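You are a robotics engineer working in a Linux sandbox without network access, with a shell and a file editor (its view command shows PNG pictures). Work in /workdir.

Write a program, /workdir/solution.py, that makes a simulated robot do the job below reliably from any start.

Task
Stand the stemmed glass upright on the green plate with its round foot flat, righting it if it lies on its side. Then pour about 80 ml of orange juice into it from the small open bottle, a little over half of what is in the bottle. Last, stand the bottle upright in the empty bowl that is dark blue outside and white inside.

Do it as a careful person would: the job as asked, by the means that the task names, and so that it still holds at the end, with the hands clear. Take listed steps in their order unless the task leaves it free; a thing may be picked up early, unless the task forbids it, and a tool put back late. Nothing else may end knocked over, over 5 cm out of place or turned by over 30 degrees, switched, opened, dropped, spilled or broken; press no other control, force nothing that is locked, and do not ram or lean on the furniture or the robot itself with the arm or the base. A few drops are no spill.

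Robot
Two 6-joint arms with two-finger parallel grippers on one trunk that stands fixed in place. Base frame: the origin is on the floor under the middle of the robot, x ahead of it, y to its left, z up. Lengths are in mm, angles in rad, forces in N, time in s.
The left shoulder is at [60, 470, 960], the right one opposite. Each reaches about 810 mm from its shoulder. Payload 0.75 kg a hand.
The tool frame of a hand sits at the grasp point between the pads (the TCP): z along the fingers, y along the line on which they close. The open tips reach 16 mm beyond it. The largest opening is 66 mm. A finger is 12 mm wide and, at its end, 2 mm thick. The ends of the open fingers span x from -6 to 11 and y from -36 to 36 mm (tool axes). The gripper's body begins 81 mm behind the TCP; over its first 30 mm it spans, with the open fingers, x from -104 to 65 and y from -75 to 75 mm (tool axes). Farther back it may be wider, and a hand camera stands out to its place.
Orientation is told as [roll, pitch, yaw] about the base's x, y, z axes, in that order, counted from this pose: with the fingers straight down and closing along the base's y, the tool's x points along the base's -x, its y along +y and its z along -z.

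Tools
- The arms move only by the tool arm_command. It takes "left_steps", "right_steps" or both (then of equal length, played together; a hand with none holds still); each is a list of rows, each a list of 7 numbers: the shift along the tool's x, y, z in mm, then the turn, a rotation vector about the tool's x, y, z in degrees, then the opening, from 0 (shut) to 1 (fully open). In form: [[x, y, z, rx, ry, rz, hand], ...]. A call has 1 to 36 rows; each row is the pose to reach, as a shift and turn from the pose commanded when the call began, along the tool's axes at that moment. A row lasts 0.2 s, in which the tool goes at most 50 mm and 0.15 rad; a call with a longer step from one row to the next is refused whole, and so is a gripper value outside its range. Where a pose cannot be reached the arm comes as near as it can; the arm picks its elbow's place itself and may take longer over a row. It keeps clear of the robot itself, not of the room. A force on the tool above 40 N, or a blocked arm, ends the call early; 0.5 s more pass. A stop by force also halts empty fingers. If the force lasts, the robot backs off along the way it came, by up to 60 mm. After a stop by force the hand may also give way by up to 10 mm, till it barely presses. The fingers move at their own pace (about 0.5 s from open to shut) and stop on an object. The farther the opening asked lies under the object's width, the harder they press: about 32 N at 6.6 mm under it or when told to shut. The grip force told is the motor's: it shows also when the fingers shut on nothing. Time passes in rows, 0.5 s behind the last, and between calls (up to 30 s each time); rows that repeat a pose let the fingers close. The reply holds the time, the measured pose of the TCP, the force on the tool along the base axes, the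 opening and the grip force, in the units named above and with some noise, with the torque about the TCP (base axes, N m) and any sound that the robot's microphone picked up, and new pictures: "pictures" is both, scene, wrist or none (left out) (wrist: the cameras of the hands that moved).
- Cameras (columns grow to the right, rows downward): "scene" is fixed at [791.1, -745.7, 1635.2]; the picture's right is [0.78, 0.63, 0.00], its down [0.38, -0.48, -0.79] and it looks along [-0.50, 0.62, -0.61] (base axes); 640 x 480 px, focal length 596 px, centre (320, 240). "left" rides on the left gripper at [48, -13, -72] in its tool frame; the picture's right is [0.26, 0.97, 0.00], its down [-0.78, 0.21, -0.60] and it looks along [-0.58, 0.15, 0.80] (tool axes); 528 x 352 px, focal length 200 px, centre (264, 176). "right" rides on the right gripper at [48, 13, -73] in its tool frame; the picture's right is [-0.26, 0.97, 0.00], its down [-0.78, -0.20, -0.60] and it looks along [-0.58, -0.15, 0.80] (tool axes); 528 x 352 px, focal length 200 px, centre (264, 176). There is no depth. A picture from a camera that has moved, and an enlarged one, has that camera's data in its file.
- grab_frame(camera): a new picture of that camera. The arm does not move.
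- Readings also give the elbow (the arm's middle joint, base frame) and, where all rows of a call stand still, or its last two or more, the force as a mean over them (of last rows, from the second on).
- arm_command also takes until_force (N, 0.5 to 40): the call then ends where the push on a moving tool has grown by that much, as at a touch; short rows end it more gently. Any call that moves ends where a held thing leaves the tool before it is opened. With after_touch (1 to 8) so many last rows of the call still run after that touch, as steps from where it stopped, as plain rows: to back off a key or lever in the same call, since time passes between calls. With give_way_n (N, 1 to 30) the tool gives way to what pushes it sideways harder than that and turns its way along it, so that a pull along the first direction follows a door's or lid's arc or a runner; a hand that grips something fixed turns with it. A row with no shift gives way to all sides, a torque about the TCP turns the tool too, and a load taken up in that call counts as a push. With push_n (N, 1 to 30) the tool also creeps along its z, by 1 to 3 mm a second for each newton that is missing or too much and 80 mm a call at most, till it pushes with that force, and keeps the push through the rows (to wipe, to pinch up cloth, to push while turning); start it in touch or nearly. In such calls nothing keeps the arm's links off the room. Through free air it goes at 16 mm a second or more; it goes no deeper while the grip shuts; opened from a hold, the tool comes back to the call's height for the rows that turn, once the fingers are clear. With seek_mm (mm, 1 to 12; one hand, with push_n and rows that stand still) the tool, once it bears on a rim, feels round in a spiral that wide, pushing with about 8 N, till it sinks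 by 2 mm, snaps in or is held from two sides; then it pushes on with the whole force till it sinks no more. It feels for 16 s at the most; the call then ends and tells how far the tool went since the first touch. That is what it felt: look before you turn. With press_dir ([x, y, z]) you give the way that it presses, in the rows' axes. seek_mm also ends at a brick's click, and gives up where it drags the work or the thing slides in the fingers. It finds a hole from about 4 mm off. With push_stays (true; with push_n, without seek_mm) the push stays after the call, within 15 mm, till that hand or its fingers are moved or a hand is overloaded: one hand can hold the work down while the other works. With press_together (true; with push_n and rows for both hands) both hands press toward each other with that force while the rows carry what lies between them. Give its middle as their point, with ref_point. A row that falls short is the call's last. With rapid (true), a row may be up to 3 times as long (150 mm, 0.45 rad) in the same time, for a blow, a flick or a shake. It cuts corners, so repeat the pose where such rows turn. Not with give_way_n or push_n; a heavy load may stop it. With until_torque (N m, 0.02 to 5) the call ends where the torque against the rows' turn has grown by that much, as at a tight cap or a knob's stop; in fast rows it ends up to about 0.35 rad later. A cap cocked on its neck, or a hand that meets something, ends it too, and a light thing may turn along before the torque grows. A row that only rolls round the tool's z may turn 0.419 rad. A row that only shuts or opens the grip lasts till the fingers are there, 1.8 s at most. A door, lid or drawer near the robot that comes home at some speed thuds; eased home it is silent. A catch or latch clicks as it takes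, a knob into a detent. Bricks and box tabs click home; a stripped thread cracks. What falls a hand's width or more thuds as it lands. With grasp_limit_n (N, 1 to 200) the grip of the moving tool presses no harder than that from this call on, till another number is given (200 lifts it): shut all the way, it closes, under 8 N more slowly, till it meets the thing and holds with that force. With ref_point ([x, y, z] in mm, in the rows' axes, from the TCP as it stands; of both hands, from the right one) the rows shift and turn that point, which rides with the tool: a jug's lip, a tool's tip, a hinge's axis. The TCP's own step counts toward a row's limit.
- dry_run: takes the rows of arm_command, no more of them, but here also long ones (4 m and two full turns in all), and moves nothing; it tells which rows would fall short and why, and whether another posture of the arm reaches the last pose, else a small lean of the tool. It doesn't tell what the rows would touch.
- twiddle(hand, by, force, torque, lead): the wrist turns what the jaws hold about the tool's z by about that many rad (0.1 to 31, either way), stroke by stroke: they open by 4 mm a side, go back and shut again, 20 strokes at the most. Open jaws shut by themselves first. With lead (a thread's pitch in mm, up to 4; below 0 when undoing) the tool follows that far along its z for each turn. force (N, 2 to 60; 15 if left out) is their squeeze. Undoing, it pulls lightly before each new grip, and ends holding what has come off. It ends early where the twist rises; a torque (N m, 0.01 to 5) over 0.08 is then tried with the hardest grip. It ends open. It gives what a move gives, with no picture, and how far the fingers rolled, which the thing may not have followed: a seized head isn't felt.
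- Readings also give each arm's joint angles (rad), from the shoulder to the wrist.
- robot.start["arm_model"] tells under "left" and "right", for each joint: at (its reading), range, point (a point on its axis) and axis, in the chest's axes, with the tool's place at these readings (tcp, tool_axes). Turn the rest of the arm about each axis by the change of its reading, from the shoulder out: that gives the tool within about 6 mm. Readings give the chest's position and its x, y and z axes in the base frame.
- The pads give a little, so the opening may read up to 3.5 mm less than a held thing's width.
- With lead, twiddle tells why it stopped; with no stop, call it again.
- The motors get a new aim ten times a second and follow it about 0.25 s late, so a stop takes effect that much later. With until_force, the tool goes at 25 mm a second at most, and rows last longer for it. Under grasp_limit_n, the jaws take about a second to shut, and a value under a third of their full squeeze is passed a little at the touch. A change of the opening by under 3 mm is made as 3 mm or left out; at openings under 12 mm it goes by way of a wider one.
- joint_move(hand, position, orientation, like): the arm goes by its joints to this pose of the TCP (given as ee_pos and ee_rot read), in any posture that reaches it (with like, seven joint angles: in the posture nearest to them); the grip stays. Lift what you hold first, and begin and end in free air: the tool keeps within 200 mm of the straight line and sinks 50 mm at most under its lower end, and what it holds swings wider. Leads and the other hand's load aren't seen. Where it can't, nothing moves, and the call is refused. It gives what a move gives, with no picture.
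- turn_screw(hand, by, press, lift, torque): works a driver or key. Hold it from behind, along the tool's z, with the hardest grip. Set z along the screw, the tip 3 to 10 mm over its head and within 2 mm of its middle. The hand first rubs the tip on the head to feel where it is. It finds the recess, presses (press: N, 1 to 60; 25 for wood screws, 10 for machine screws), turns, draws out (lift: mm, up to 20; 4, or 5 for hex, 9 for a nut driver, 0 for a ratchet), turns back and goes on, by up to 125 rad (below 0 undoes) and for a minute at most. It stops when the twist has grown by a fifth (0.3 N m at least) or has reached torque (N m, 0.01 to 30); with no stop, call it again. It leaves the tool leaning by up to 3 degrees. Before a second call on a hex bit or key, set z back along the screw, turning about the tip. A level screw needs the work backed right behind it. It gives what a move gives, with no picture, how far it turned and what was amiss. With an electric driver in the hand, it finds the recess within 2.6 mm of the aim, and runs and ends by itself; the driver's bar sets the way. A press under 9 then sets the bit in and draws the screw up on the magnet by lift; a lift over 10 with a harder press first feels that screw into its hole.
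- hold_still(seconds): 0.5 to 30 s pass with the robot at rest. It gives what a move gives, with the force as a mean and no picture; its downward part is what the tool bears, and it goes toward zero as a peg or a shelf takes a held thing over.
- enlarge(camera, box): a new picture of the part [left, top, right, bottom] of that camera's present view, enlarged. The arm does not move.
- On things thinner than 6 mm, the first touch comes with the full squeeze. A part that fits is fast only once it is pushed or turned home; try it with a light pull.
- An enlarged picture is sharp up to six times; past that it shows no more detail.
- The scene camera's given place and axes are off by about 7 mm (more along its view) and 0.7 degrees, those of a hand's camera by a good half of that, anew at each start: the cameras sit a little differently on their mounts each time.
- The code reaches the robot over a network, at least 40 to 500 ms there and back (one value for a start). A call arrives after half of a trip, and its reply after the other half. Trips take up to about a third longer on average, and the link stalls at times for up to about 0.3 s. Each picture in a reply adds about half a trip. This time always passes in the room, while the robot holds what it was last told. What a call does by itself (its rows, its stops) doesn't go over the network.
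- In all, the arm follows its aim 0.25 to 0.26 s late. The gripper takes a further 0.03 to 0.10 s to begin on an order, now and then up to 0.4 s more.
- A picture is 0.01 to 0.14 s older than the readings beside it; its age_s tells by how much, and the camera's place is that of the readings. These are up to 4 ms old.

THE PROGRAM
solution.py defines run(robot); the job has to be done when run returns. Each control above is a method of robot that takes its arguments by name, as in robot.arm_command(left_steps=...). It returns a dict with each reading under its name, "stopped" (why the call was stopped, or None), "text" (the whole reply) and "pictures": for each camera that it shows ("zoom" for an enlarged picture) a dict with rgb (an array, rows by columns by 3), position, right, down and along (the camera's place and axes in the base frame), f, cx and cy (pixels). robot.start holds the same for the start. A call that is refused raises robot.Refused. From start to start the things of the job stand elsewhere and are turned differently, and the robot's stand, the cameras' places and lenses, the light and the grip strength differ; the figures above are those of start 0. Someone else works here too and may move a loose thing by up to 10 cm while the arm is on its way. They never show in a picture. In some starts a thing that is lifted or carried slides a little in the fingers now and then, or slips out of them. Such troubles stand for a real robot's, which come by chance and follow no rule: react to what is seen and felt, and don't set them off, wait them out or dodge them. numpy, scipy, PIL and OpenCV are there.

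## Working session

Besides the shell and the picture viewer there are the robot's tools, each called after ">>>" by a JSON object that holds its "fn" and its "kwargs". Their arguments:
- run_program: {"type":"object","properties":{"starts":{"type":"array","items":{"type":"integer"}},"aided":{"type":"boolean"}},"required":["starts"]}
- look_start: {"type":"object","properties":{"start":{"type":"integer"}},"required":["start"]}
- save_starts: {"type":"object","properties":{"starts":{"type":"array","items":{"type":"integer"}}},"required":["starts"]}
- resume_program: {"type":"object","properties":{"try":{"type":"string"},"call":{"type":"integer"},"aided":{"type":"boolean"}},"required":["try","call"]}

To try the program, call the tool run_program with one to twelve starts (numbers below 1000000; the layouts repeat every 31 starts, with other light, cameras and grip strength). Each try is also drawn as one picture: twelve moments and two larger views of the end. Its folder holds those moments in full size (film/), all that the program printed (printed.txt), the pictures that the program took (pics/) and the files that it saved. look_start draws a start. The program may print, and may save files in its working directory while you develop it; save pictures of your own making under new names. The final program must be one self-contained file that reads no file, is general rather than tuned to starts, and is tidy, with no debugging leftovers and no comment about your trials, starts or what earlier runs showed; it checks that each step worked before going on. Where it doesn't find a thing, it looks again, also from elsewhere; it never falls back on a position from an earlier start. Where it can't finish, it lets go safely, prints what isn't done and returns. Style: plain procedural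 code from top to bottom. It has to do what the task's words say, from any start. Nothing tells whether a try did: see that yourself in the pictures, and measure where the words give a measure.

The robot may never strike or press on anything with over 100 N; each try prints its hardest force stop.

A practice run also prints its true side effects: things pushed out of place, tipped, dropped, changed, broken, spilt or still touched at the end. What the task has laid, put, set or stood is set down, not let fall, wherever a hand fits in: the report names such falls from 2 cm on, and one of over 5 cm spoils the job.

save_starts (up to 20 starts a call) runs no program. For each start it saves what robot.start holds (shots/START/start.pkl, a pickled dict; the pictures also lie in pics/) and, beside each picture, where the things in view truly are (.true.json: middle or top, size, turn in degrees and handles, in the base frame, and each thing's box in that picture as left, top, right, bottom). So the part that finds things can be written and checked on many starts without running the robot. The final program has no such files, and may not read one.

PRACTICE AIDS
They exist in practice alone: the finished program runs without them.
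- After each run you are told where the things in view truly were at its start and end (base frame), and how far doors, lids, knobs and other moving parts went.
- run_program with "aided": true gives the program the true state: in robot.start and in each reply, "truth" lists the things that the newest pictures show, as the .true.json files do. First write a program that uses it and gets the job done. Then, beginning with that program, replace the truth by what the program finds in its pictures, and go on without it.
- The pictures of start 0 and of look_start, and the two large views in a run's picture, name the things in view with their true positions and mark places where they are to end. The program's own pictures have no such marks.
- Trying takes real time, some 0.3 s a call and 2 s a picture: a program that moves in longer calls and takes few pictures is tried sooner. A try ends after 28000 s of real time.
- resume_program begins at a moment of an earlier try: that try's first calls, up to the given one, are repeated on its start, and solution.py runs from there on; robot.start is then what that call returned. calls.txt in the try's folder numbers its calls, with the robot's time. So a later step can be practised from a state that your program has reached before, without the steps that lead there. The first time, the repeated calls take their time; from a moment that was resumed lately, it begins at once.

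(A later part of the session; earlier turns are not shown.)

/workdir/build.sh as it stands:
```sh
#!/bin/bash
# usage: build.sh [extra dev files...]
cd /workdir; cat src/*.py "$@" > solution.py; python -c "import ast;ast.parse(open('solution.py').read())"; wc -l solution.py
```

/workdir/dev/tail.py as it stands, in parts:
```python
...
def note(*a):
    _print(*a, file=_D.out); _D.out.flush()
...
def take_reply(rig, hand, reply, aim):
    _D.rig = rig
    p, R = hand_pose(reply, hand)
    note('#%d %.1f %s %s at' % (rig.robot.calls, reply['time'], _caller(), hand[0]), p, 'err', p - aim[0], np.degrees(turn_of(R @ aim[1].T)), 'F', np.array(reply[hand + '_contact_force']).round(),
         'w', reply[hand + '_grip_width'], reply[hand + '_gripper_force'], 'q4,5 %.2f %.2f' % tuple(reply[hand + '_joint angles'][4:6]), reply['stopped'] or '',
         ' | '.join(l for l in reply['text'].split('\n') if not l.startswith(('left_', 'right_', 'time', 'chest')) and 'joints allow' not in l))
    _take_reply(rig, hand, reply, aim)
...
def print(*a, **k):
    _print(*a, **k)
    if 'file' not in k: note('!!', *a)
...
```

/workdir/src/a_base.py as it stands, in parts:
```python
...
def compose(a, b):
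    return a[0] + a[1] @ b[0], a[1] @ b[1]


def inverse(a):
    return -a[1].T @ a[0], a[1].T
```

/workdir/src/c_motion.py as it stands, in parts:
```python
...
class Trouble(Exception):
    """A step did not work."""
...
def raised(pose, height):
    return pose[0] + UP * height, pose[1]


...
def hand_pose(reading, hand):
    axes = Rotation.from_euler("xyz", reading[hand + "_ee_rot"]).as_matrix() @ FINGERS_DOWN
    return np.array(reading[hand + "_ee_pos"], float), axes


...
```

```bash
cd /workdir && ls dev && cat dev/inject.py && cat dev/tail.py && ls runs | tail -30
```

```text
aid.py
an_play.py
bot.pkl
cal.pkl
dish_new.pkl
dishes.pkl
e1.py
e2.py
e3.py
e4.py
e40.py
e41.py
e42.py
ed.py
exp1.py
exp2.py
exp_play.py
exp_spill.py
from.py
gset.pkl
helpings.pkl
inject.py
lg.py
lib.py
lib0.py
list.py
m0.png
m1.png
m2.png
m3.png
m4.png
manh.py
meas.pkl
mkset.py
mont.py
mounts.pkl
own.pkl
reach.py
src_012
src_013
src_016
src_021
src_026
src_033
src_037
src_040
t.py
t1.py
t2.py
t20.py
t21.py
t22.py
t23.py
t24.py
t25.py
t26.py
t27.py
t28.py
t29.py
t3.py
t30.py
t31.py
t32.py
t33.py
t34.py
t4.py
t40.py
t41.py
t42.py
t43.py
t44.py
t45.py
t46.py
t47.py
t48.py
t49.py
t5.py
t50.py
t51.py
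t52.py
t53.py
t54.py
t6.py
t60.py
t61.py
t62.py
t63.py
t64.py
t65.py
t66.py
t67.py
t7.py
t8.py
t9.py
tail.py
tail_test.py
takes.pkl
takes_best.pkl
v.png
v1.png
v2.png
viz.py
vm.py
x1.py
TRIES = 10
_I = dict(gop=0, g=0, b=0, plate=0, bowl=0, bib=0)
_gop = glass_on_plate
def glass_on_plate(rig):
    r = _gop(rig); _I['gop'] += 1
    if _I['gop'] in (2, 3): note('INJECT glass_on_plate false', r); return False
    return r
_sg = seek_glass
def seek_glass(rig):
    p = _sg(rig); _I['g'] += 1
    return (p[0] + [-50, 75, 0], p[1]) if _I['g'] == 1 else p
_sb = seek_bottle
def seek_bottle(rig):
    p = _sb(rig); _I['b'] += 1
    return (p[0] + [-70, 65, 0], p[1]) if _I['b'] == 1 else p
_sd = seek_dish
def seek_dish(rig, dish):
    p = _sd(rig, dish); _I[dish.name] += 1
    if _I[dish.name] == (2 if dish is PLATE else 1): rig.place[dish.name] = p = p + [-80, 50, 0]
    return p
_bib = bottle_in_bowl
def bottle_in_bowl(rig):
    r = _bib(rig); _I['bib'] += 1
    return r and _I['bib'] > 1

# ======================================================= DEV TAIL
import pickle, time, traceback, sys
np.set_printoptions(precision=1, suppress=True, linewidth=220)
_D = SimpleNamespace(log=[], out=None, n=0, truth={}, depth=0, t=0.0, rig=None, calls=0)
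def note(*a):
    _print(*a, file=_D.out); _D.out.flush()
def _caller(skip=('follow','take_reply','look','call','wrapped','glide','travel','<lambda>','<listcomp>','search_glass','search_bottle','search_juice','see_thing','look_at','find_dish','find','survey','see_dish','bottle_standing')):
    f = sys._getframe(1); names=[]
    while f and f.f_code.co_name != 'run':
        if f.f_code.co_name not in skip and not f.f_code.co_name.startswith('_'): names.append(f.f_code.co_name)
        f = f.f_back
    return '<'.join(names[:2])
_REPLAY, _FROM = {}, None
class _Proxy:
    def __init__(s, robot):
        s._r = robot; s.start = robot.start; s.Refused = robot.Refused; s.calls=0
        if _FROM:
            old = [e for e in pickle.load(open('/workdir/runs/%s/log.pkl' % _FROM[0], 'rb')) if e[0] != 'fit'][:_FROM[1] + 1]
            s.start = old[0][2]
            for _, kw, r in [e for i, e in enumerate(old) if i and i not in _FROM[2:]]:
                _REPLAY.setdefault((kw['_name'], kw.get('camera') or kw.get('hand') or ([k for k in kw if k.endswith('steps')] or [''])[0]), []).append(r)
        _D.log.append(('start', {}, s.start)); s._truth(s.start)
    def _truth(s, r):
        for t in r.get('truth') or []: _D.truth[t['name']] = t
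    def __getattr__(s, name):
        def call(**kw):
            key = (name, kw.get('camera') or kw.get('hand') or ([k for k in kw if k.endswith('steps')] or [''])[0])
            q = _REPLAY.get(key)
            try: r = q.pop(0) if q else getattr(s._r, name)(**kw)
            except s._r.Refused as e:
                note('REFUSED', name, e); raise
            s.calls += 1; _D.calls = s.calls
            _D.log.append((_caller(), dict(kw, _name=name), r)); s._truth(r)
            _D.t = r.get('time', _D.t)
            if name == 'hold_still' and kw['seconds'] == 3 and _D.truth: _tipped()
            return r
        return call
_take_reply = take_reply
def take_reply(rig, hand, reply, aim):
    _D.rig = rig
    p, R = hand_pose(reply, hand)
    note('#%d %.1f %s %s at' % (rig.robot.calls, reply['time'], _caller(), hand[0]), p, 'err', p - aim[0], np.degrees(turn_of(R @ aim[1].T)), 'F', np.array(reply[hand + '_contact_force']).round(),
         'w', reply[hand + '_grip_width'], reply[hand + '_gripper_force'], 'q4,5 %.2f %.2f' % tuple(reply[hand + '_joint angles'][4:6]), reply['stopped'] or '',
         ' | '.join(l for l in reply['text'].split('\n') if not l.startswith(('left_', 'right_', 'time', 'chest')) and 'joints allow' not in l))
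    _take_reply(rig, hand, reply, aim)
def _draw(c, items, text):
    im = c['rgb'].copy()
    for (o, pose, lev), col in zip(items, [(0, 255, 255), (255, 0, 255)]):
        for u in traced(c, o, pose, lev)[1]: cv2.circle(im, (int(round(u[0] * 8)), int(round(u[1] * 8))), 7, col, -1, cv2.LINE_AA, 3)
    _D.n += 1
    cv2.putText(im, '%d %s' % (_D.n, text), (5, im.shape[0] - 8), 0, .5, (255, 255, 0), 1, cv2.LINE_AA)
    cv2.imwrite('v%03d.jpg' % _D.n, im[..., ::-1], [1, 88])
def _off(outline, pose):
    name, h = {'gl': ('coupe glass', 77), 'bo': ('juice bottle', 64), 'pl': ('side plate', 10)}[outline.__name__[:2]]
    if outline.__name__.startswith('bowl'): name, h = 'cereal bowl', 34
    t = _D.truth.get(name)
    return '' if t is None else 'off %s' % (pose[0] + pose[1][:, 2] * h - t['centre']).round()
def _say(tag, picture, outline, pose, level, match, t0, args):
    z = pose[1][:, 2]
    _draw(picture, [(outline, pose, level)], '%s %s %.2f' % (_caller(), outline.__name__[:-8], match))
    note('   v%d %s %s %s' % (_D.n, _caller(), tag, outline.__name__[:-8]), pose[0], 'tilt %.1f az %.0f yaw %.1f level %.1f m %.2f (%.1fs)' % (angle(z, UP), azimuth_of(z), azimuth_of(pose[1][:, 0]) % 90, level, match, time.process_time() - t0), _off(outline, pose))
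    _D.log.append(('fit', dict(truth=dict(_D.truth), call=_D.calls, v=_D.n, tag=tag, who=_caller(), outline=outline.__name__, picture=picture, args=args), dict(pose=pose, level=level, match=match)))
def _wrap(fn, outline):
    def wrapped(picture, *a, **k):
        t0 = time.process_time(); r = fn(picture, *a, **k)
        _say('search', picture, outline, *r, t0, a)
        return r
    return wrapped
search_glass, search_bottle = _wrap(search_glass, glass_outline), _wrap(search_bottle, bottle_outline)
GLASS.search, BOTTLE.search = search_glass, search_bottle
JUICE.search = _wrap(search_juice, bottle_outline)
_find_dish = find_dish
def find_dish(picture, dish, *a, **k):
    t0 = time.process_time(); r = _find_dish(picture, dish, *a, **k)
    def outline(*_): return ring(*dish.rim, 120)
    outline.__name__ = dish.name + '_outline'
    if r is None:
        _draw(picture, [], 'no dish'); note('   v%d %s no %s' % (_D.n, _caller(), dish.name))
        _D.log.append(('fit', dict(v=_D.n, tag='dish', who=_caller(), outline=outline.__name__, picture=picture, args=a), None))
    else: _say('dish', picture, outline, r, 0, 0, t0, a)
    return r
def _tipped():
    rig = _D.rig
    _draw(look(rig, 'scene', rig.place['plate'] + UP * 150, 130), [], 'tipped')
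    b, g = _D.truth.get('juice bottle'), _D.truth.get('coupe glass')
    note('   TIPPED v%d read %.1f true %s' % (_D.n, roll(rig), b.get('tilt')), 'mouth-glass', (np.array(b['centre']) + 64 * held_pose(rig)[1][:, 2] - g['centre'] - UP * 77) @ yawed(azimuth_of(rig.aim['right'][1][:, 2])))
_measure_juice = measure_juice
def _held(rig):
    return 'tcp in thing %s dip %.1f' % (-rig.held[0] @ rig.held[1], angle(rig.held[1][:, 2], UP) - 90)
def measure_juice(rig, *a):
    r = _measure_juice(rig, *a)
    note('   POURED %.1f level %.1f full %.1f' % (poured(rig), rig.level, rig.full), _held(rig))
    return r
_note_slide = note_slide
def note_slide(rig):
    b = _held(rig); r = _note_slide(rig); p = compose(inverse(hand_pose(rig.reading, 'right')), _D.log[-1][2]['pose'])
    note('   SLIDE', r, b, '-> seen', -p[0] @ p[1], 'dip %.1f' % (angle(p[1][:, 2], UP) - 90))
    return r
def _t(name):
    t = _D.truth.get(name) or {}
    return '%s tilt %s' % (t.get('centre'), t.get('tilt'))
def _peek(rig, tag, name):
    _draw(look(rig, 'scene', np.array(_D.truth[name]['centre']), 130), [], tag)
    note('   %s v%d' % (tag, _D.n), name, _t(name), 'plate', _t('side plate'), 'bowl', _t('cereal bowl'))
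_set_grip = set_grip
def set_grip(rig, hand, opening):
    name = 'coupe glass' if rig.step == 0 else 'juice bottle'
    if _D.truth: _peek(rig, 'OPEN', name)
    _set_grip(rig, hand, opening)
    if _D.truth: _peek(rig, 'SHUT', name)
_touch_down = touch_down
def touch_down(rig, hand, height):
    name = 'coupe glass' if rig.thing is GLASS else 'juice bottle'
    if _D.truth: _peek(rig, 'ABOVE', name)
    _touch_down(rig, hand, height)
    if _D.truth: _peek(rig, 'DOWN', name)
    note('   touch %.1f' % (hand_pose(rig.reading, hand)[0][2] - height), 'aim', rig.aim[hand][0] - hand_pose(rig.reading, hand)[0])
def _final_level(rig):
    t = _D.truth['juice bottle']; c = np.array(t['centre']); pic = look(rig, 'scene', c, 80); c = np.array(_D.truth['juice bottle']['centre'])
    g = [((c - UP * 64, yawed(t['yaw'])), l) for l in (22, 28, 34, 40)]
    p, l, m = search_bottle(pic, g, offsets_within(40, 3, range(-30, 31, 6)), 3, (20, 20, 20, 3, FIXED if t.get('tilt', 0) < 2 else 3, 3, 5))
    note('   FINAL level %.1f -> %.1f ml (own %.1f) m %.2f' % (l, (rig.full - l) * ML_PER_MM, poured(rig), m), _t('juice bottle'), _t('cereal bowl'))
_stand_in = stand_in
def stand_in(rig, dish, lean=0.0):
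    note('   HELD', rig.thing.name, _held(rig), 'lean %.1f' % np.degrees(lean))
    _stand_in(rig, dish, lean)
TRIES = 4
_print = print
def print(*a, **k):
    _print(*a, **k)
    if 'file' not in k: note('!!', *a)
_run = run
def run(robot):
    _D.out = open('dbg.txt', 'w')
    try:
        _run(_Proxy(robot))
        if _D.truth and _D.rig.level < _D.rig.full - 9: _final_level(_D.rig)
    except Exception:
        note(traceback.format_exc()); print(traceback.format_exc().strip().split('\n')[-1])
    pickle.dump(_D.log, open('log.pkl', 'wb'))
    _D.out.close()
042_start751651
042_start753554
042_start807810
042_start854878
042_start957423
043_start147946
043_start265804
043_start37459
043_start492752
043_start509
043_start582926
043_start595807
043_start673368
043_start774326
043_start805939
043_start81907
043_start834989
044_start153315
044_start329008
044_start371509
044_start401130
044_start49128
044_start544420
044_start592048
044_start661284
044_start73651
044_start834330
044_start95696
044_start962905
045_start73651
```

```bash
cd /workdir && cat > dev/inject2.py <<'EOF'
TRIES = 10
_I = dict(glass=0, bottle=0)
_glide = glide
def glide(rig, hand, pose, speed=160.0):
    if sys._getframe(1).f_code.co_name == 'lift' and speed == 110:
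        _I[rig.thing.name] += 1
        if _I[rig.thing.name] == 1:
            _glide(rig, hand, raised(rig.aim[hand], 90), speed)
            rig.aim[hand] = hand_pose(rig.reading, hand)
            note('INJECT lift trouble')
            raise Trouble('injected stop in lift')
    return _glide(rig, hand, pose, speed)
EOF
./build.sh dev/tail.py dev/inject2.py; cp -r src dev/src_046
```

```text
1503 solution.py
```

>>> {"fn": "run_program", "kwargs": {"starts": [3,7]}}

```text
start 3: the program ran to its end; ended at 470 s after 282 calls; force stops 0; side effects: none; picture: runs/046_start3/film.png
truly, at the start (base frame, mm): coupe glass middle [522.0, -370.0, 952.0], turned -138.0 degrees; side plate middle [551.0, -269.0, 910.0], turned -167.0 degrees; juice bottle middle [531.0, 203.0, 964.0], turned 96.0 degrees; cereal bowl middle [556.0, -11.0, 934.0], turned 72.0 degrees; lid middle [530.0, -530.0, 1007.0], turned -90.0 degrees; tea tin middle [530.0, -530.0, 956.0], turned -90.0 degrees
truly, at the end (base frame, mm): coupe glass middle [553.0, -274.0, 983.0], turned -154.0 degrees; side plate middle [551.0, -269.0, 910.0], turned -167.0 degrees; juice bottle middle [556.0, -16.0, 973.0], turned 49.0 degrees; cereal bowl middle [556.0, -11.0, 934.0], turned 72.0 degrees; lid middle [530.0, -530.0, 1007.0], turned -90.0 degrees
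truly, parts that move: spray rocker turns from 12 (shut) to 0 (open) degrees: 0 at the start, 0 to 0 on the way, 0 at the end; spray head slides from 0 (shut) to 150 (open) mm: -0 at the start, -0 to -0 on the way, -0 at the end; pause button slides from 3 (shut) to 0 (open) mm: -0 at the start, -0 to -0 on the way, -0 at the end; toaster browning dial turns from 0 (shut) to 250 (open) degrees: 100 at the start, 100 to 100 on the way, 100 at the end; strainer knob slides from 0 (shut) to 4 (open) mm: 0 at the start, 0 to 0 on the way, 0 at the end
While standing the glass on the plate: injected stop in lift.
While pouring the juice: injected stop in lift.
Done: the glass stands on the plate with about 85 ml in it, the bottle in the bowl.

start 7: the program ran to its end; ended at 451 s after 277 calls; force stops 0; side effects: none; picture: runs/046_start7/film.png
truly, at the start (base frame, mm): coupe glass middle [467.0, -332.0, 948.0], turned -160.0 degrees; side plate middle [458.0, -121.0, 910.0], turned -176.0 degrees; juice bottle middle [419.0, 245.0, 964.0], turned -143.0 degrees; cereal bowl middle [515.0, 110.0, 934.0], turned -90.0 degrees; lid middle [480.0, -480.0, 1007.0], turned -90.0 degrees; tea tin middle [480.0, -480.0, 956.0], turned -90.0 degrees; bottle cap middle [570.0, 290.0, 908.0], turned -90.0 degrees
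truly, at the end (base frame, mm): coupe glass middle [458.0, -121.0, 983.0], turned -158.0 degrees; side plate middle [456.0, -122.0, 910.0], turned -176.0 degrees; juice bottle middle [514.0, 107.0, 972.0], turned -127.0 degrees; cereal bowl middle [515.0, 110.0, 934.0], turned -90.0 degrees; lid middle [480.0, -480.0, 1007.0], turned -90.0 degrees; bottle cap middle [570.0, 290.0, 908.0], turned -90.0 degrees
truly, parts that move: spray rocker turns from 12 (shut) to 0 (open) degrees: 0 at the start, 0 to 0 on the way, 0 at the end; spray head slides from 0 (shut) to 150 (open) mm: -0 at the start, -0 to -0 on the way, -0 at the end
While standing the glass on the plate: injected stop in lift.
While pouring the juice: injected stop in lift.
Done: the glass stands on the plate with about 81 ml in it, the bottle in the bowl.
```

```bash
cd /workdir && for s in 3 7; do echo == $s; grep -n -A26 "INJECT" runs/046_start$s/dbg.txt | cut -c1-170 | grep -E "INJECT|lift|touch|withdraw|!!" ; done
```

```text
== 3
16:INJECT lift trouble
17-#19 27.6 lift<pick_glass r at [ 526.4 -381.4 1008.9] err [ 2.4  0.9 10.6] [ 0.4 -0.9  0.2] F [17.  5.  3.] w 7.0 24.9 q4,5 -0.18 1.35  
18-#20 28.6 touch_down<touch_down r at [ 525.9 -381.7 1005.9] err [ 1.9  0.6 10.6] [ 0.4 -0.9  0.1] F [16.  4.  4.] w 7.0 25.5 q4,5 -0.18 1.34  
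19-   touch 7.6 aim [ -1.9  -0.6 -10.6]
20-!! While standing the glass on the plate: injected stop in lift.
21-#22 31.8 withdraw<recover l at [ 298.6  470.9 1173.9] err [-2.1  0.4  0.3] [ 0.1 -0.2 -0. ] F [-10.   0. -13.] w 65.9 0.1 q4,5 -0.00 1.95  
23-#24 35.1 withdraw<recover r at [ 525.6 -381.9 1027.4] err [1.6 0.4 5.7] [ 0.3 -0.5  0. ] F [ 1.  0. -6.] w 65.9 0.0 q4,5 -0.18 1.42  
24-#25 37.9 glide_in_reach<withdraw r at [ 507.1 -371.9 1136.4] err [-2.2 -1.9 13.3] [ 0.6 -1.6 -0.3] F [-11.  -4. -12.] w 65.9 0.0 q4,5 -0.18 1.77  
40-#45 71.8 lift<pick_glass r at [ 527.1 -388.3 1072.5] err [  0.8   0.9 -19. ] [-0.6  2.3  0.1] F [ -7.  -1. -11.] w 6.4 25.2 q4,5 -0.19 1.59  
81:INJECT lift trouble
82-#94 146.2 lift<pick_bottle l at [ 533.3  188.4 1039. ] err [ 0.  -0.8  5.8] [-0.2 -0.1 -0.3] F [ 14. -13.   3.] w 47.4 25.0 q4,5 -0.55 1.02  
83-#95 147.2 touch_down<touch_down l at [ 533.   188.8 1035.3] err [-0.3 -0.4  5.1] [-0.2 -0.1 -0.3] F [ 14. -13.   4.] w 47.4 25.3 q4,5 -0.55 1.01  
84-#96 148.2 touch_down<touch_down l at [ 533.1  188.3 1034.1] err [-0.2 -0.9  6.9] [-0.4 -0.3 -0.3] F [ 13. -12.   3.] w 47.4 25.7 q4,5 -0.55 1.00  
85-#97 149.2 touch_down<touch_down l at [ 533.4  188.4 1033. ] err [ 0.1 -0.8  8.8] [-0.5 -0.4 -0.3] F [ 12. -11.   4.] w 47.4 25.2 q4,5 -0.55 1.00  
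86-#98 150.2 touch_down<touch_down l at [ 533.9  189.3 1030.7] err [0.6 0.1 9.5] [-0.5 -0.4 -0.3] F [ 10. -10.   3.] w 47.4 25.6 q4,5 -0.56 0.99  
87-   touch -2.5 aim [-0.6 -0.1 -9.5]
88-!! While pouring the juice: injected stop in lift.
89-#100 153.4 withdraw<recover l at [ 533.6  190.3 1047.7] err [0.3 1.1 1.2] [-0.1 -0.1 -0.4] F [-2. -0. -8.] w 65.6 0.1 q4,5 -0.53 1.04  
90-#101 156.6 glide_in_reach<withdraw l at [ 457.   183.2 1159.2] err [-1.2  0.9  1.3] [-0.1 -0.5 -0.1] F [ 1.  1. -9.] w 65.6 0.1 q4,5 -0.54 1.37  
102-#117 180.2 lift<pick_bottle l at [ 523.3  192.9 1137.7] err [-0.2 -0.9 -9.9] [ 0.7  1.2 -0.2] F [-16.  14. -15.] w 47.4 25.3 q4,5 -0.49 1.30  
== 7
12:INJECT lift trouble
13-#15 22.0 lift<pick_glass r at [ 473.2 -345.3 1002.6] err [2.5 0.9 9. ] [ 0.5 -0.9  0.3] F [15.  7.  3.] w 5.9 23.0 q4,5 -0.15 1.56  
14-#16 23.0 touch_down<touch_down r at [ 472.6 -345.5  999.3] err [1.9 0.7 8.7] [ 0.4 -0.8  0.3] F [15.  6.  3.] w 5.9 23.0 q4,5 -0.15 1.55  
15-#17 23.9 touch_down<touch_down r at [ 472.7 -345.5  996.8] err [2.  0.7 9.2] [ 0.5 -0.9  0.3] F [14.  6.  3.] w 5.9 22.8 q4,5 -0.15 1.54  
16-   touch 3.2 aim [-2.  -0.7 -9.2]
17-!! While standing the glass on the plate: injected stop in lift.
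18-#19 27.0 withdraw<recover l at [ 298.5  470.1 1173.9] err [-2.   0.  -0.3] [ 0.1 -0.1 -0. ] F [ -8.   1. -11.] w 65.9 0.0 q4,5 -0.00 1.95  
20-#21 30.2 withdraw<recover r at [ 471.3 -344.9 1014.8] err [0.6 1.3 2.3] [ 0.6 -0.4  0.1] F [ 2.  1. -9.] w 65.9 0.1 q4,5 -0.15 1.61  
21-#22 33.0 glide_in_reach<withdraw r at [ 469.2 -333.2 1133.5] err [-5.1 -3.  19. ] [ 1.4 -2.2 -0.2] F [-22.  -8. -15.] w 65.9 0.1 q4,5 -0.16 2.01  
37-#42 66.3 lift<pick_glass r at [ 476.5 -353.8 1076.2] err [  1.8   0.8 -14.2] [-0.5  1.7 -0.2] F [-11.  -5. -11.] w 6.3 22.8 q4,5 -0.19 1.81  
82:INJECT lift trouble
83-#96 143.6 lift<pick_bottle l at [ 421.1  243.4 1035.1] err [ 1.5 -0.4 11.8] [-0.6 -1.2 -0. ] F [ 7. -3.  4.] w 47.4 23.3 q4,5 0.31 0.90  
84-#97 144.5 touch_down<touch_down l at [ 420.9  243.7 1031.8] err [ 1.3 -0.1 11.5] [-0.5 -1.2  0.1] F [ 8. -2.  4.] w 47.4 22.8 q4,5 0.31 0.89  
85-   touch 8.5 aim [ -1.3   0.1 -11.5]
86-!! While pouring the juice: injected stop in lift.
87-#99 147.6 withdraw<recover l at [ 419.7  243.1 1049.7] err [ 0.1 -0.7  2.2] [-0.2 -0.1 -0.2] F [ 2. -2. -8.] w 65.5 0.1 q4,5 0.30 0.97  
88-#100 150.8 glide_in_reach<withdraw l at [ 383.4  293.3 1171.8] err [-0.4  0.2  2.9] [-0.4 -0.4 -0.1] F [ 1. -2. -8.] w 65.5 0.0 q4,5 0.30 1.38  
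101-#117 174.3 lift<pick_bottle l at [ 406.5  262.2 1121.1] err [  2.3  -1.8 -15.9] [ 1.2  1.9 -0.2] F [ -2.   1. -10.] w 47.7 22.7 q4,5 0.11 1.13  
```

View /workdir/runs/046_start3/film.png

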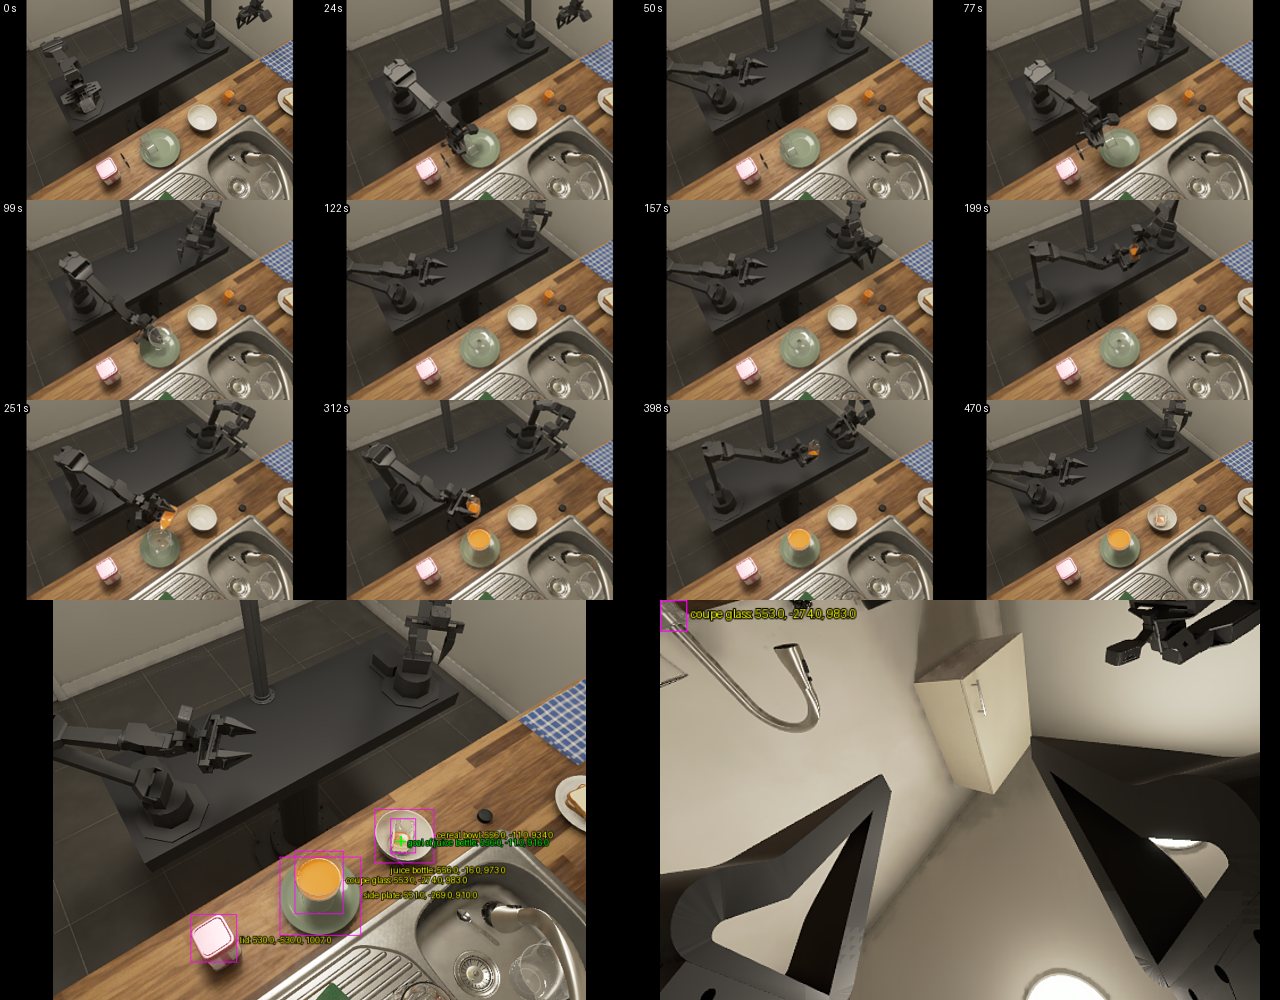

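```bash
cd /workdir && cat > dev/t70.py <<'EOF'
import glob,re
for d in sorted(glob.glob('runs/04[2-5]_*')):
    L=open(d+'/dbg.txt').read().split('\n')
    for i,l in enumerate(L):
        if l.startswith('   touch '):
            seq=[];j=i-1
            while 'touch_down' in L[j]: j-=1
            who=L[j].split()[2]
            for k in range(j,i):
                m=re.search(r'at \[(.*?)\] err \[(.*?)\]',L[k])
                if m: seq.append((float(m.group(1).split()[2]),float(m.group(2).split()[2])))
            t=float(l.split()[1])
            print(d[5:].ljust(16),who[:22].ljust(22),L[j].split()[3],'touch %5.1f'%t,' '.join('%.1f/%.0f'%(z-seq[-1][0]+t,e) for z,e in seq))
EOF
python dev/t70.py
```

```text
042_start259535  search                 glass touch   1.5 3.0/-6 1.7/-4 1.5/-1
042_start259535  settle<stand_in        l touch  -4.2 18.6/-14 17.8/-12 16.9/-10 15.8/-8 12.3/-8 8.7/-9 7.3/-7 2.7/-9 1.1/-7 -3.0/-8 -3.4/-6 -4.2/-4
042_start364259  settle<stand_in        r touch   2.0 8.8/-4 6.1/-4 3.4/-4 2.2/-2 2.0/1
042_start364259  settle<stand_in        l touch  -1.9 10.5/-4 7.4/-4 3.7/-4 1.4/-4 -1.2/-3 -1.2/-0 -1.9/2
042_start632803  search                 glass touch   0.9 4.7/-7 2.8/-6 1.1/-5 0.9/-2
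042_start632803  settle<stand_in        l touch  -2.7 9.9/-3 6.0/-4 3.5/-3 1.0/-3 -1.6/-2 -2.4/-0 -2.7/2
042_start662405  search                 glass touch   0.8 6.9/-6 4.2/-5 1.5/-5 1.2/-2 0.8/0
042_start662405  settle<stand_in        l touch -10.0 3.3/-27 1.6/-25 0.7/-23 -0.1/-21 -1.5/-19 -2.6/-18 -3.4/-15 -3.7/-13 -4.2/-10 -5.0/-8 -5.5/-5 -6.3/-3 -6.8/-1 -7.3/2 -7.8/4 -8.9/6 -9.3/9 -10.0/11
042_start701422  search                 glass touch   2.1 7.3/-4 4.2/-4 2.3/-3 2.1/-0 2.1/2
042_start701422  settle<stand_in        l touch   0.9 11.2/-26 9.0/-25 6.9/-24 4.0/-24 2.6/-22 2.1/-20 0.9/-18
042_start751651  settle<stand_in        r touch   1.7 7.7/-7 6.6/-5 3.8/-5 2.0/-3 1.9/-0 1.7/2
042_start751651  settle<stand_in        l touch  -6.6 10.3/-9 7.2/-9 5.3/-8 2.5/-8 -0.2/-7 -3.2/-7 -4.9/-6 -6.4/-4 -6.6/-2
042_start753554  settle<stand_in        r touch   1.5 8.6/-6 6.8/-4 3.8/-4 2.0/-3 1.7/-0 1.5/2
042_start753554  settle<stand_in        l touch  -3.6 10.3/-4 6.6/-5 3.7/-5 0.6/-5 -2.5/-5 -3.6/-3 -3.6/-0
042_start807810  search                 glass touch   1.5 6.6/-4 2.6/-5 2.1/-3 1.5/-0
042_start807810  settle<stand_in        l touch  -5.1 17.9/-14 15.8/-13 15.5/-11 13.1/-10 9.9/-10 7.2/-10 5.6/-8 4.4/-7 2.5/-6 -0.3/-5 -2.4/-4 -3.1/-2 -4.1/-0 -5.1/2
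042_start854878  search                 glass touch   0.3 5.0/-5 2.4/-5 0.2/-4 0.2/-1 0.3/2
042_start854878  settle<stand_in        l touch  -0.2 11.5/-3 8.2/-3 5.3/-3 2.3/-3 0.3/-2 0.3/1 -0.2/4
042_start957423  settle<stand_in        r touch   1.3 7.4/-8 6.5/-6 4.4/-5 1.6/-5 1.6/-2 1.3/1
042_start957423  settle<stand_in        l touch  -5.3 17.5/-4 14.8/-4 12.2/-4 9.5/-3 5.9/-4 3.5/-3 0.2/-4 -2.7/-4 -3.7/-2 -4.6/1 -5.3/3
043_start147946  search                 glass touch   1.8 7.3/-7 4.7/-7 2.9/-6 2.0/-4 1.8/-1
043_start147946  settle<stand_in        l touch  -5.7 9.9/-2 7.1/-2 4.4/-1 -0.2/-3 -2.0/-2 -5.3/-2 -5.6/1 -5.7/4
043_start265804  search                 glass touch   2.7 3.9/-7 2.7/-5 2.7/-2
043_start265804  settle<stand_in        l touch  -4.8 11.3/-9 7.7/-10 6.0/-8 1.8/-10 1.3/-7 -1.2/-6 -4.1/-6 -4.1/-3 -4.8/-1
043_start37459   search                 glass touch   2.3 6.4/-3 3.4/-3 2.6/-1 2.3/2
043_start37459   settle<stand_in        l touch   0.9 13.1/-9 10.5/-9 9.1/-7 6.5/-7 3.9/-7 1.6/-6 0.9/-4 0.9/-1
043_start492752  search                 glass touch   1.8 6.6/-5 3.8/-5 1.8/-4 1.7/-1 1.8/2
043_start492752  settle<stand_in        l touch  -3.6 9.4/-5 6.0/-5 2.7/-5 0.4/-5 -2.3/-4 -3.4/-2 -3.6/0
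043_start509     search                 glass touch   1.6 7.0/-4 3.9/-4 2.6/-2 2.3/1 1.6/3
043_start509     settle<stand_in        l touch   4.1 11.9/-24 10.8/-22 9.7/-20 9.1/-18 8.8/-15 4.5/-16 4.2/-14 4.1/-11
043_start582926  search                 glass touch   2.1 9.0/-24 9.9/-20 10.2/-17 11.8/-12 11.5/-10 11.9/-6 8.3/-7 4.3/-8 2.9/-6 2.3/-4 2.1/-1
043_start582926  settle<stand_in        l touch  -1.4 10.1/-11 8.9/-10 8.6/-7 6.8/-6 4.6/-5 1.0/-5 -0.9/-4 -1.3/-2 -1.4/1
043_start595807  search                 glass touch   2.1 6.6/-4 3.3/-5 2.3/-3 2.1/0
043_start595807  settle<stand_in        l touch   0.7 10.4/-25 8.5/-24 6.3/-23 3.8/-22 3.4/-20 2.0/-18 0.7/-16
043_start673368  search                 glass touch   1.6 6.5/-5 4.4/-4 2.2/-3 1.9/-1 1.6/2
043_start673368  settle<stand_in        l touch  -3.9 9.4/-4 5.9/-5 3.7/-4 -0.6/-5 -2.8/-4 -3.6/-2 -3.9/0
043_start774326  search                 glass touch  -0.0 6.8/-4 3.1/-5 0.6/-5 0.1/-2 0.0/1
043_start774326  settle<stand_in        l touch   2.9 12.1/-19 10.1/-18 10.1/-15 9.9/-12 8.2/-11 7.1/-9 6.0/-7 5.4/-5 5.0/-2 4.6/0 4.4/3 3.9/6 3.6/8 2.9/11
043_start805939  settle<stand_in        r touch   2.6 9.2/-5 7.1/-4 5.1/-3 2.9/-2 2.9/0 2.6/3
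043_start805939  settle<stand_in        l touch  -3.5 17.3/-11 14.6/-11 11.9/-11 10.7/-9 7.2/-9 5.9/-8 3.6/-7 2.7/-5 0.7/-4 -2.6/-4 -3.2/-2 -3.5/1
043_start834989  settle<stand_in        r touch   1.5 4.1/-12 4.1/-9 2.6/-7 2.1/-5 1.5/-2 1.4/0 1.5/4 1.5/7 1.5/10
043_start834989  settle<stand_in        l touch  -4.0 9.8/-14 8.9/-11 4.6/-13 1.9/-12 -0.1/-11 -2.5/-11 -3.4/-9 -4.0/-6
044_start153315  settle<stand_in        r touch   0.4 7.1/-4 6.6/-1 2.3/-3 0.7/-1 0.5/2 0.4/4
044_start153315  settle<stand_in        l touch  -1.4 8.4/-5 6.2/-4 2.5/-5 -0.1/-5 -1.2/-3 -1.4/-0
044_start329008  settle<stand_in        r touch   0.2 1.3/-19 2.0/-15 3.6/-11 5.4/-6 3.2/-5 0.8/-4 0.3/-2 0.2/1
044_start329008  settle<stand_in        l touch   1.5 5.3/-32 2.7/-32 1.5/-30 1.5/-27
044_start371509  settle<stand_in        r touch   0.7 5.9/-9 5.7/-6 4.2/-5 1.3/-4 1.2/-2 0.7/1
044_start371509  settle<stand_in        l touch   1.9 3.1/-23 3.6/-19 4.4/-15 3.3/-13 2.6/-11 2.2/-8 2.1/-6 2.1/-3 2.0/0 2.1/3 1.9/6 1.9/9
044_start401130  search                 glass touch   1.9 6.1/-3 3.2/-3 2.2/-1 1.9/2
044_start401130  settle<stand_in        l touch  -1.9 2.0/-21 1.9/-18 1.8/-15 1.2/-13 0.8/-10 0.7/-8 0.4/-5 -0.1/-2 -0.1/1 -0.4/3 -1.1/6 -1.4/8 -1.9/11
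044_start49128   search                 glass touch   0.8 7.0/-4 3.2/-4 1.1/-4 0.9/-1 0.8/2
044_start49128   settle<stand_in        l touch  -2.6 0.3/-32 -1.1/-31 -1.0/-28 -1.1/-25 -1.2/-22 -1.2/-19 -1.1/-16 -1.2/-13 -1.6/-10 -1.9/-8 -2.0/-5 -2.1/-2 -2.1/1 -2.2/4 -2.3/7 -2.6/10
044_start544420  settle<stand_in        r touch   3.3 10.0/-5 6.4/-6 4.3/-5 3.3/-3 3.3/0
044_start544420  settle<stand_in        l touch  -1.1 8.3/-30 8.4/-27 7.4/-25 5.3/-24 4.4/-22 2.1/-21 0.5/-20 -1.1/-18 -1.1/-15
044_start592048  settle<put_back        r touch   6.5 41.7/-3 38.5/-3 35.6/-3 33.7/-2 30.3/-2 27.5/-2 25.5/-1 21.8/-2 20.4/-0 18.0/0 15.2/0 13.2/1 10.9/2 9.4/4 8.2/5 7.0/7 6.5/10
044_start592048  search                 glass touch   0.4 3.8/-7 2.0/-5 1.6/-3 0.4/-1
044_start592048  settle<stand_in        l touch  -2.3 16.4/-7 12.9/-7 9.3/-8 6.1/-8 2.6/-9 2.2/-6 -1.0/-6 -1.5/-4 -2.3/-2
044_start661284  settle<stand_in        r touch   0.7 3.0/-15 4.5/-10 5.9/-6 5.0/-4 2.6/-3 0.9/-2 0.8/1 0.7/4
044_start661284  settle<stand_in        l touch   3.1 8.7/-4 6.0/-4 4.3/-2 3.0/-0 3.1/3
044_start73651   settle<put_back        r touch  27.5 40.0/-4 37.2/-4 34.7/-3 32.0/-3 29.2/-3 28.7/-0 28.3/2 28.1/5 27.9/8 27.5/11
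044_start73651   search                 glass touch   1.5 7.2/-5 5.1/-4 2.2/-4 1.9/-2 1.5/1
044_start73651   settle<stand_in        l touch  -6.0 5.2/-8 3.1/-8 3.2/-4 0.4/-4 -3.2/-5 -5.4/-4 -5.8/-2 -6.0/1
044_start834330  settle<put_back        r touch   2.5 40.8/-1 39.0/0 36.0/0 33.6/1 30.7/1 27.7/1 23.8/-0 20.8/-0 18.0/0 14.8/-0 11.9/-0 8.8/-0 5.9/-0 4.1/1 3.0/3 2.5/6
044_start834330  search                 glass touch   2.5 6.4/-3 3.0/-4 2.7/-1 2.5/2
044_start834330  settle<stand_in        l touch   0.9 5.3/-15 3.4/-14 2.6/-11 1.8/-9 1.9/-6 1.8/-3 1.7/-0 1.3/2 1.2/5 1.0/8 0.9/11
044_start95696   settle<stand_in        r touch   1.3 6.6/-11 6.7/-8 5.4/-6 2.7/-6 1.4/-4 1.3/-1
044_start95696   settle<stand_in        l touch  -0.3 8.2/-10 8.3/-7 7.7/-4 5.0/-4 3.4/-2 2.7/-0 0.5/1 0.3/3 -0.3/6
044_start962905  settle<stand_in        r touch   0.4 1.1/-20 1.3/-17 2.9/-12 4.5/-8 3.0/-6 0.7/-5 0.5/-3 0.4/0
044_start962905  settle<stand_in        l touch  -2.0 10.4/-2 7.2/-3 4.1/-3 0.9/-3 -1.6/-2 -1.8/0 -2.0/3
045_start73651   search                 glass touch   1.3 6.0/-5 3.0/-5 1.6/-4 1.4/-1 1.3/2
045_start73651   settle<stand_in        l touch  -4.5 9.9/-5 8.2/-3 4.1/-4 1.1/-4 -1.5/-4 -4.0/-4 -4.4/-1 -4.5/2
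```

```bash
cd /workdir && grep -n -B3 -A14 "lift<pick_bottle" runs/044_start73651/dbg.txt | cut -c1-330 | head -50; grep -l -E "stopped|left the|force" runs/*/dbg.txt | head; python - <<'EOF'
import pickle,glob
for d in sorted(glob.glob('/workdir/runs/0[2-4]*')):
    try: t=open(d+'/dbg.txt').read()
    except: continue
    if 'did not get through' in t:
        print(d,[l[:200] for l in t.split('\n') if 'did not get through' in l][:3])
EOF
```

```text
93-   v28 take<take_bottle search bottle [470.8 270.6 900.9] tilt 5.2 az -31 yaw 39.0 level 69.8 m 0.66 (0.6s) 
94-#109 213.4 settle<take l at [475.7 267.9 977.8] err [-2.4  0.8 -4.1] [0.7 0.6 0.1] F [-3.  2.  4.] w 66.0 0.1 q4,5 0.47 0.79  
95-#110 215.3 set_grip<set_grip l at [475.8 267.4 977.6] err [-2.3  0.3 -4.3] [0.5 0.6 0.1] F [-6.  3.  2.] w 47.5 22.7 q4,5 0.47 0.79  
96:#111 218.2 lift<pick_bottle l at [ 480.2  265.9 1060.9] err [  2.1  -1.2 -81. ] [ 1.1  2.9 -0.2] F [-0. -0. -1.] w 31.0 22.7 q4,5 0.38 1.10 stopped in row 8 (left hand): the held thing left the tool; the commanded pose is now the measured one stopped in row 8 (left hand): the held thing left the tool; the commanded pose is no
97-!! While pouring the juice: the left arm did not get through: stopped in row 8 (left hand): the held thing left the tool; the commanded pose is now the measured one.
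98-#113 222.2 glide_in_reach<recover l at [ 483.1  264.8 1116.5] err [  2.9  -1.1 -33.5] [ 1.3  3.  -0. ] F [-2.  0. -2.] w 0.0 13.4 q4,5 0.39 1.18 stopped in row 5 (left hand): the held thing left the tool; the commanded pose is now the measured one stopped in row 5 (left hand): the held thing left the tool; the commanded pose 
99-!! While drawing back, the left arm did not get through: stopped in row 5 (left hand): the held thing left the tool; the commanded pose is now the measured one.
100-#114 224.1 move_joints<pass_bottle l at [ 205.5   58.2 1112.4] err [  5.1  -3.2 -14.7] [1.6 0.8 0.4] F [  8. -14.   5.] w 0.0 13.4 q4,5 0.48 1.19  
101-!! While pouring the juice: the bottle has slipped out.
102-#116 227.8 withdraw<recover l at [ 202.2   58.6 1120.7] err [  1.8  -2.8 -14.4] [1.8 1.  0. ] F [-0.  0. -6.] w 66.0 0.0 q4,5 0.47 1.22  
103-#117 231.2 glide_in_reach<withdraw l at [ 222.6  127.9 1237.6] err [  3.6  -4.  -10.8] [ 1.4  0.8 -0.2] F [-3.  1. -8.] w 66.0 0.0 q4,5 0.52 1.64  
104-#118 233.1 move_joints<rest l at [ 231.1  296.8 1166.1] err [ 1.1 -3.2 -3.9] [ 0.7  1.  -0.5] F [ 4. -7.  9.] w 66.0 0.0 q4,5 0.01 1.43  
105-   v29 seek_bottle<pick_bottle search bottle [467.5 275.9 903.7] tilt 0.0 az 52 yaw 36.5 level 69.8 m 0.75 (1.1s) 
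106-#121 237.2 move_joints<pick_bottle l at [ 406.6  354.5 1080.5] err [-2.4 -0.7 -0.6] [ 0.4  0.2 -0.2] F [-0.  0.  5.] w 66.0 0.0 q4,5 0.55 1.09  
107-   v30 pick_bottle<serve_juice search bottle [476.8 267.9 903.3] tilt 2.3 az -89 yaw 46.3 level 69.8 m 0.73 (1.0s) 
108-#124 244.2 take<take_bottle l at [ 435.1  300.4 1044.7] err [-4.   2.4 -7. ] [ 0.4  1.  -0.2] F [-10.   5.  -3.] w 66.0 0.0 q4,5 0.33 0.83  
109-#125 245.5 settle<take l at [ 439.2  297.  1051.2] err [-3.9  1.3 -7.5] [0.3 1.1 0.1] F [-10.   4.  -5.] w 66.0 0.0 q4,5 0.33 0.82  
110-   v31 take<take_bottle search bottle [482.5 264.3 894.8] tilt 1.6 az -72 yaw 43.5 level 69.8 m 0.68 (0.8s) 
--
119-#138 265.1 settle<take l at [477.3 265.1 975.3] err [-2.9  3.1 -7.6] [ 0.2  1.  -0.1] F [-12.   5.  -0.] w 66.0 0.1 q4,5 0.57 0.73  
120-#139 266.3 settle<take l at [481.5 262.5 981. ] err [-1.5  2.2 -6.6] [ 0.2  0.9 -0.2] F [-12.   5.  -2.] w 66.0 0.1 q4,5 0.56 0.73  
121-#140 268.2 set_grip<set_grip l at [482.4 262.1 981.2] err [-0.6  1.8 -6.4] [ 0.3  0.7 -0. ] F [-1.  2.  4.] w 47.5 23.0 q4,5 0.56 0.72  
122:#141 271.6 lift<pick_bottle l at [ 486.2  258.8 1129.2] err [  3.2  -1.5 -18.4] [ 0.9  2.2 -0. ] F [ -4.   2. -10.] w 47.5 22.8 q4,5 0.38 1.20  
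123-#142 273.5 move_joints<pass_bottle l at [ 205.    55.  1113.3] err [  5.4  -3.5 -17.8] [2.5 0.9 0.4] F [  9. -14.   5.] w 47.5 22.6 q4,5 0.48 1.20  
124-#143 275.5 move_joints<pass_bottle r at [ 172.6  -71.  1059.4] err [ 0.4 -3.6 -6.6] [-1.1  0.3 -0.3] F [ -2. -10.   2.] w 66.0 0.0 q4,5 -0.05 -0.72  
125-   v34 pass_bottle<serve_juice search bottle [ 221.9   60.6 1034.1] tilt 5.0 az -43 yaw 73.7 level 69.8 m 1.07 (0.6s) 
126-#146 281.9 take<take_bottle r at [ 197.7  -26.  1060.6] err [-2.7 -2.9 -6.9] [-0.8  0.   0.3] F [ -5. -11.  -0.] w 66.0 0.0 q4,5 -0.07 -0.72  
127-#147 283.1 settle<take r at [ 200.6  -23.1 1066. ] err [-2.5 -3.  -8.5] [-1.1  0.2  0.4] F [ -4. -11.  -2.] w 66.0 0.1 q4,5 -0.06 -0.71  
128-   v35 take<take_bottle search bottle [ 218.1   59.6 1035.8] tilt 5.1 az -42 yaw 75.0 level 69.8 m 0.99 (0.4s) 
129-#150 287.4 take<take_bottle r at [ 206.5    9.1 1062.4] err [-2.  -4.1 -7. ] [-0.9 -0.1  0.3] F [ -5. -11.  -1.] w 66.0 0.0 q4,5 -0.11 -0.69  
130-#151 288.7 settle<take r at [ 209.4   14.2 1068.8] err [-1.1 -3.  -7.6] [-1.1  0.1  0.2] F [ -5. -11.  -0.] w 66.0 0.1 q4,5 -0.10 -0.68  
131-   v36 take<take_bottle search bottle [ 214.8   56.3 1032.5] tilt 4.7 az -42 yaw 75.9 level 69.8 m 0.93 (0.3s) 
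132-#154 293.3 settle<take r at [ 218.8   53.7 1066.9] err [ 1.  -3.6 -6.8] [-1.2  0.3 -0.3] F [ -2. -13.  -1.] w 66.0 0.1 q4,5 -0.07 -0.64  
133-#155 294.6 settle<take r at [ 217.4   55.1 1065.9] err [ 1.6 -2.9 -7.2] [-1.   0.3 -0.4] F [-3. -8.  3.] w 66.0 0.0 q4,5 -0.08 -0.66  
134-#156 296.5 set_grip<set_grip r at [ 216.6   55.8 1065.9] err [ 0.8 -2.2 -7.2] [-1.   0.2 -0. ] F [ -3. -13.   0.] w 47.5 22.8 q4,5 -0.09 -0.66  
135-#157 298.3 withdraw<pass_bottle l at [ 201.5   56.6 1123.9] err [  1.9  -1.9 -15.2] [ 2.   0.7 -0.2] F [-1.  1. -7.] w 65.5 0.0 q4,5 0.48 1.22  
136-#158 301.8 glide_in_reach<withdraw l at [ 223.3  125.7 1236.3] err [  4.8  -4.5 -15.2] [ 2.   0.8 -0.3] F [-1. -2. -7.] w 65.5 0.2 q4,5 0.53 1.64  
runs/007_start8/dbg.txt
runs/008_start8/dbg.txt
runs/013_start2/dbg.txt
runs/013_start4/dbg.txt
runs/016_start1/dbg.txt
runs/016_start2/dbg.txt
runs/022_start2/dbg.txt
runs/023_start13/dbg.txt
runs/026_start10/dbg.txt
runs/026_start5/dbg.txt
/workdir/runs/022_start2 ['!! While standing the bottle in the bowl: the left arm did not get through: out of reach.', '!! While drawing back, the left arm did not get through: out of reach.', '!! While standing the bottle in the bowl: the right arm did not get through: stopped (left hand): the force on the tool passed its limit at 40 N (the readings are from after the stop); the commanded p']
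/workdir/runs/023_start13 ['!! While drawing back, the right arm did not get through: stopped in row 21 (right hand): the arm was blocked; the commanded pose is now the measured one.']
/workdir/runs/026_start10 ['!! While standing the bottle in the bowl: the right arm did not get through: stopped in row 2 (left hand): the held thing left the tool; the commanded pose is now the measured one.']
/workdir/runs/026_start5 ['!! While pouring the juice: the left arm did not get through: stopped (left hand): the held thing left the tool; the commanded pose is now the measured one.']
/workdir/runs/033_start19 ['!! While standing the bottle in the bowl: the left arm did not get through: stopped in row 3 (left hand): the force on the tool passed its limit at 40 N (the readings are from after the stop) (hand on']
/workdir/runs/034_start19 ['!! The glass could not be put back: the right arm did not get through: out of reach.']
/workdir/runs/037_start24 ['!! While pouring the juice: the left arm did not get through: stopped in row 6 (left hand): the force on the tool passed its limit at 56 N (the readings are from after the stop) (hand on the other arm', '!! While drawing back, the left arm did not get through: stopped in row 6 (left hand): the force on the tool passed its limit at 55 N (the readings are from after the stop) (hand on the other arm); th', '!! While drawing back, the right arm did not get through: stopped (right hand): the force on the tool passed its limit at 40 N (the readings are from after the stop) (hand on the other arm); the comma']
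/workdir/runs/038_start23 ['!! While standing the bottle in the bowl: the right arm did not get through: out of reach.', '!! While standing the bottle in the bowl: the right arm did not get through: out of reach.', '!! While standing the bottle in the bowl: the right arm did not get through: out of reach.']
/workdir/runs/039_start5 ['!! While standing the bottle in the bowl: the left arm did not get through: out of reach.', '!! While drawing back, the left arm did not get through: out of reach.', '!! While standing the bottle in the bowl: the left arm did not get through: out of reach.']
/workdir/runs/044_start73651 ['!! While pouring the juice: the left arm did not get through: stopped in row 8 (left hand): the held thing left the tool; the commanded pose is now the measured one.', '!! While drawing back, the left arm did not get through: stopped in row 5 (left hand): the held thing left the tool; the commanded pose is now the measured one.']
```

```bash
cd /workdir && cat > dev/inject2.py <<'EOF'
TRIES = 10
_I = dict(glass=0, bottle=0)
_glide = glide
def glide(rig, hand, pose, speed=160.0):
    if sys._getframe(1).f_code.co_name == 'lift' and speed == 110:
        _I[rig.thing.name] += 1
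        if _I[rig.thing.name] == 1:
            _glide(rig, hand, raised(rig.aim[hand], 110), speed)
            goal = raised(rig.aim[hand], -30)
            shift = compose(inverse(rig.aim[hand]), goal)[0]
            rows = [[*map(float, shift * k / 6), 0, 0, 0, 0] for k in range(1, 7)]
            note('INJECT real stop')
            take_reply(rig, hand, rig.robot.arm_command(**{hand + '_steps': rows, 'until_force': 0.5}), goal)
            note('INJECT no stop came')
            raise Trouble('injected')
    return _glide(rig, hand, pose, speed)
_pour = pour
def pour(rig):
    raise KeyError('end of test')
EOF
./build.sh dev/tail.py dev/inject2.py
```

```text
1510 solution.py
```

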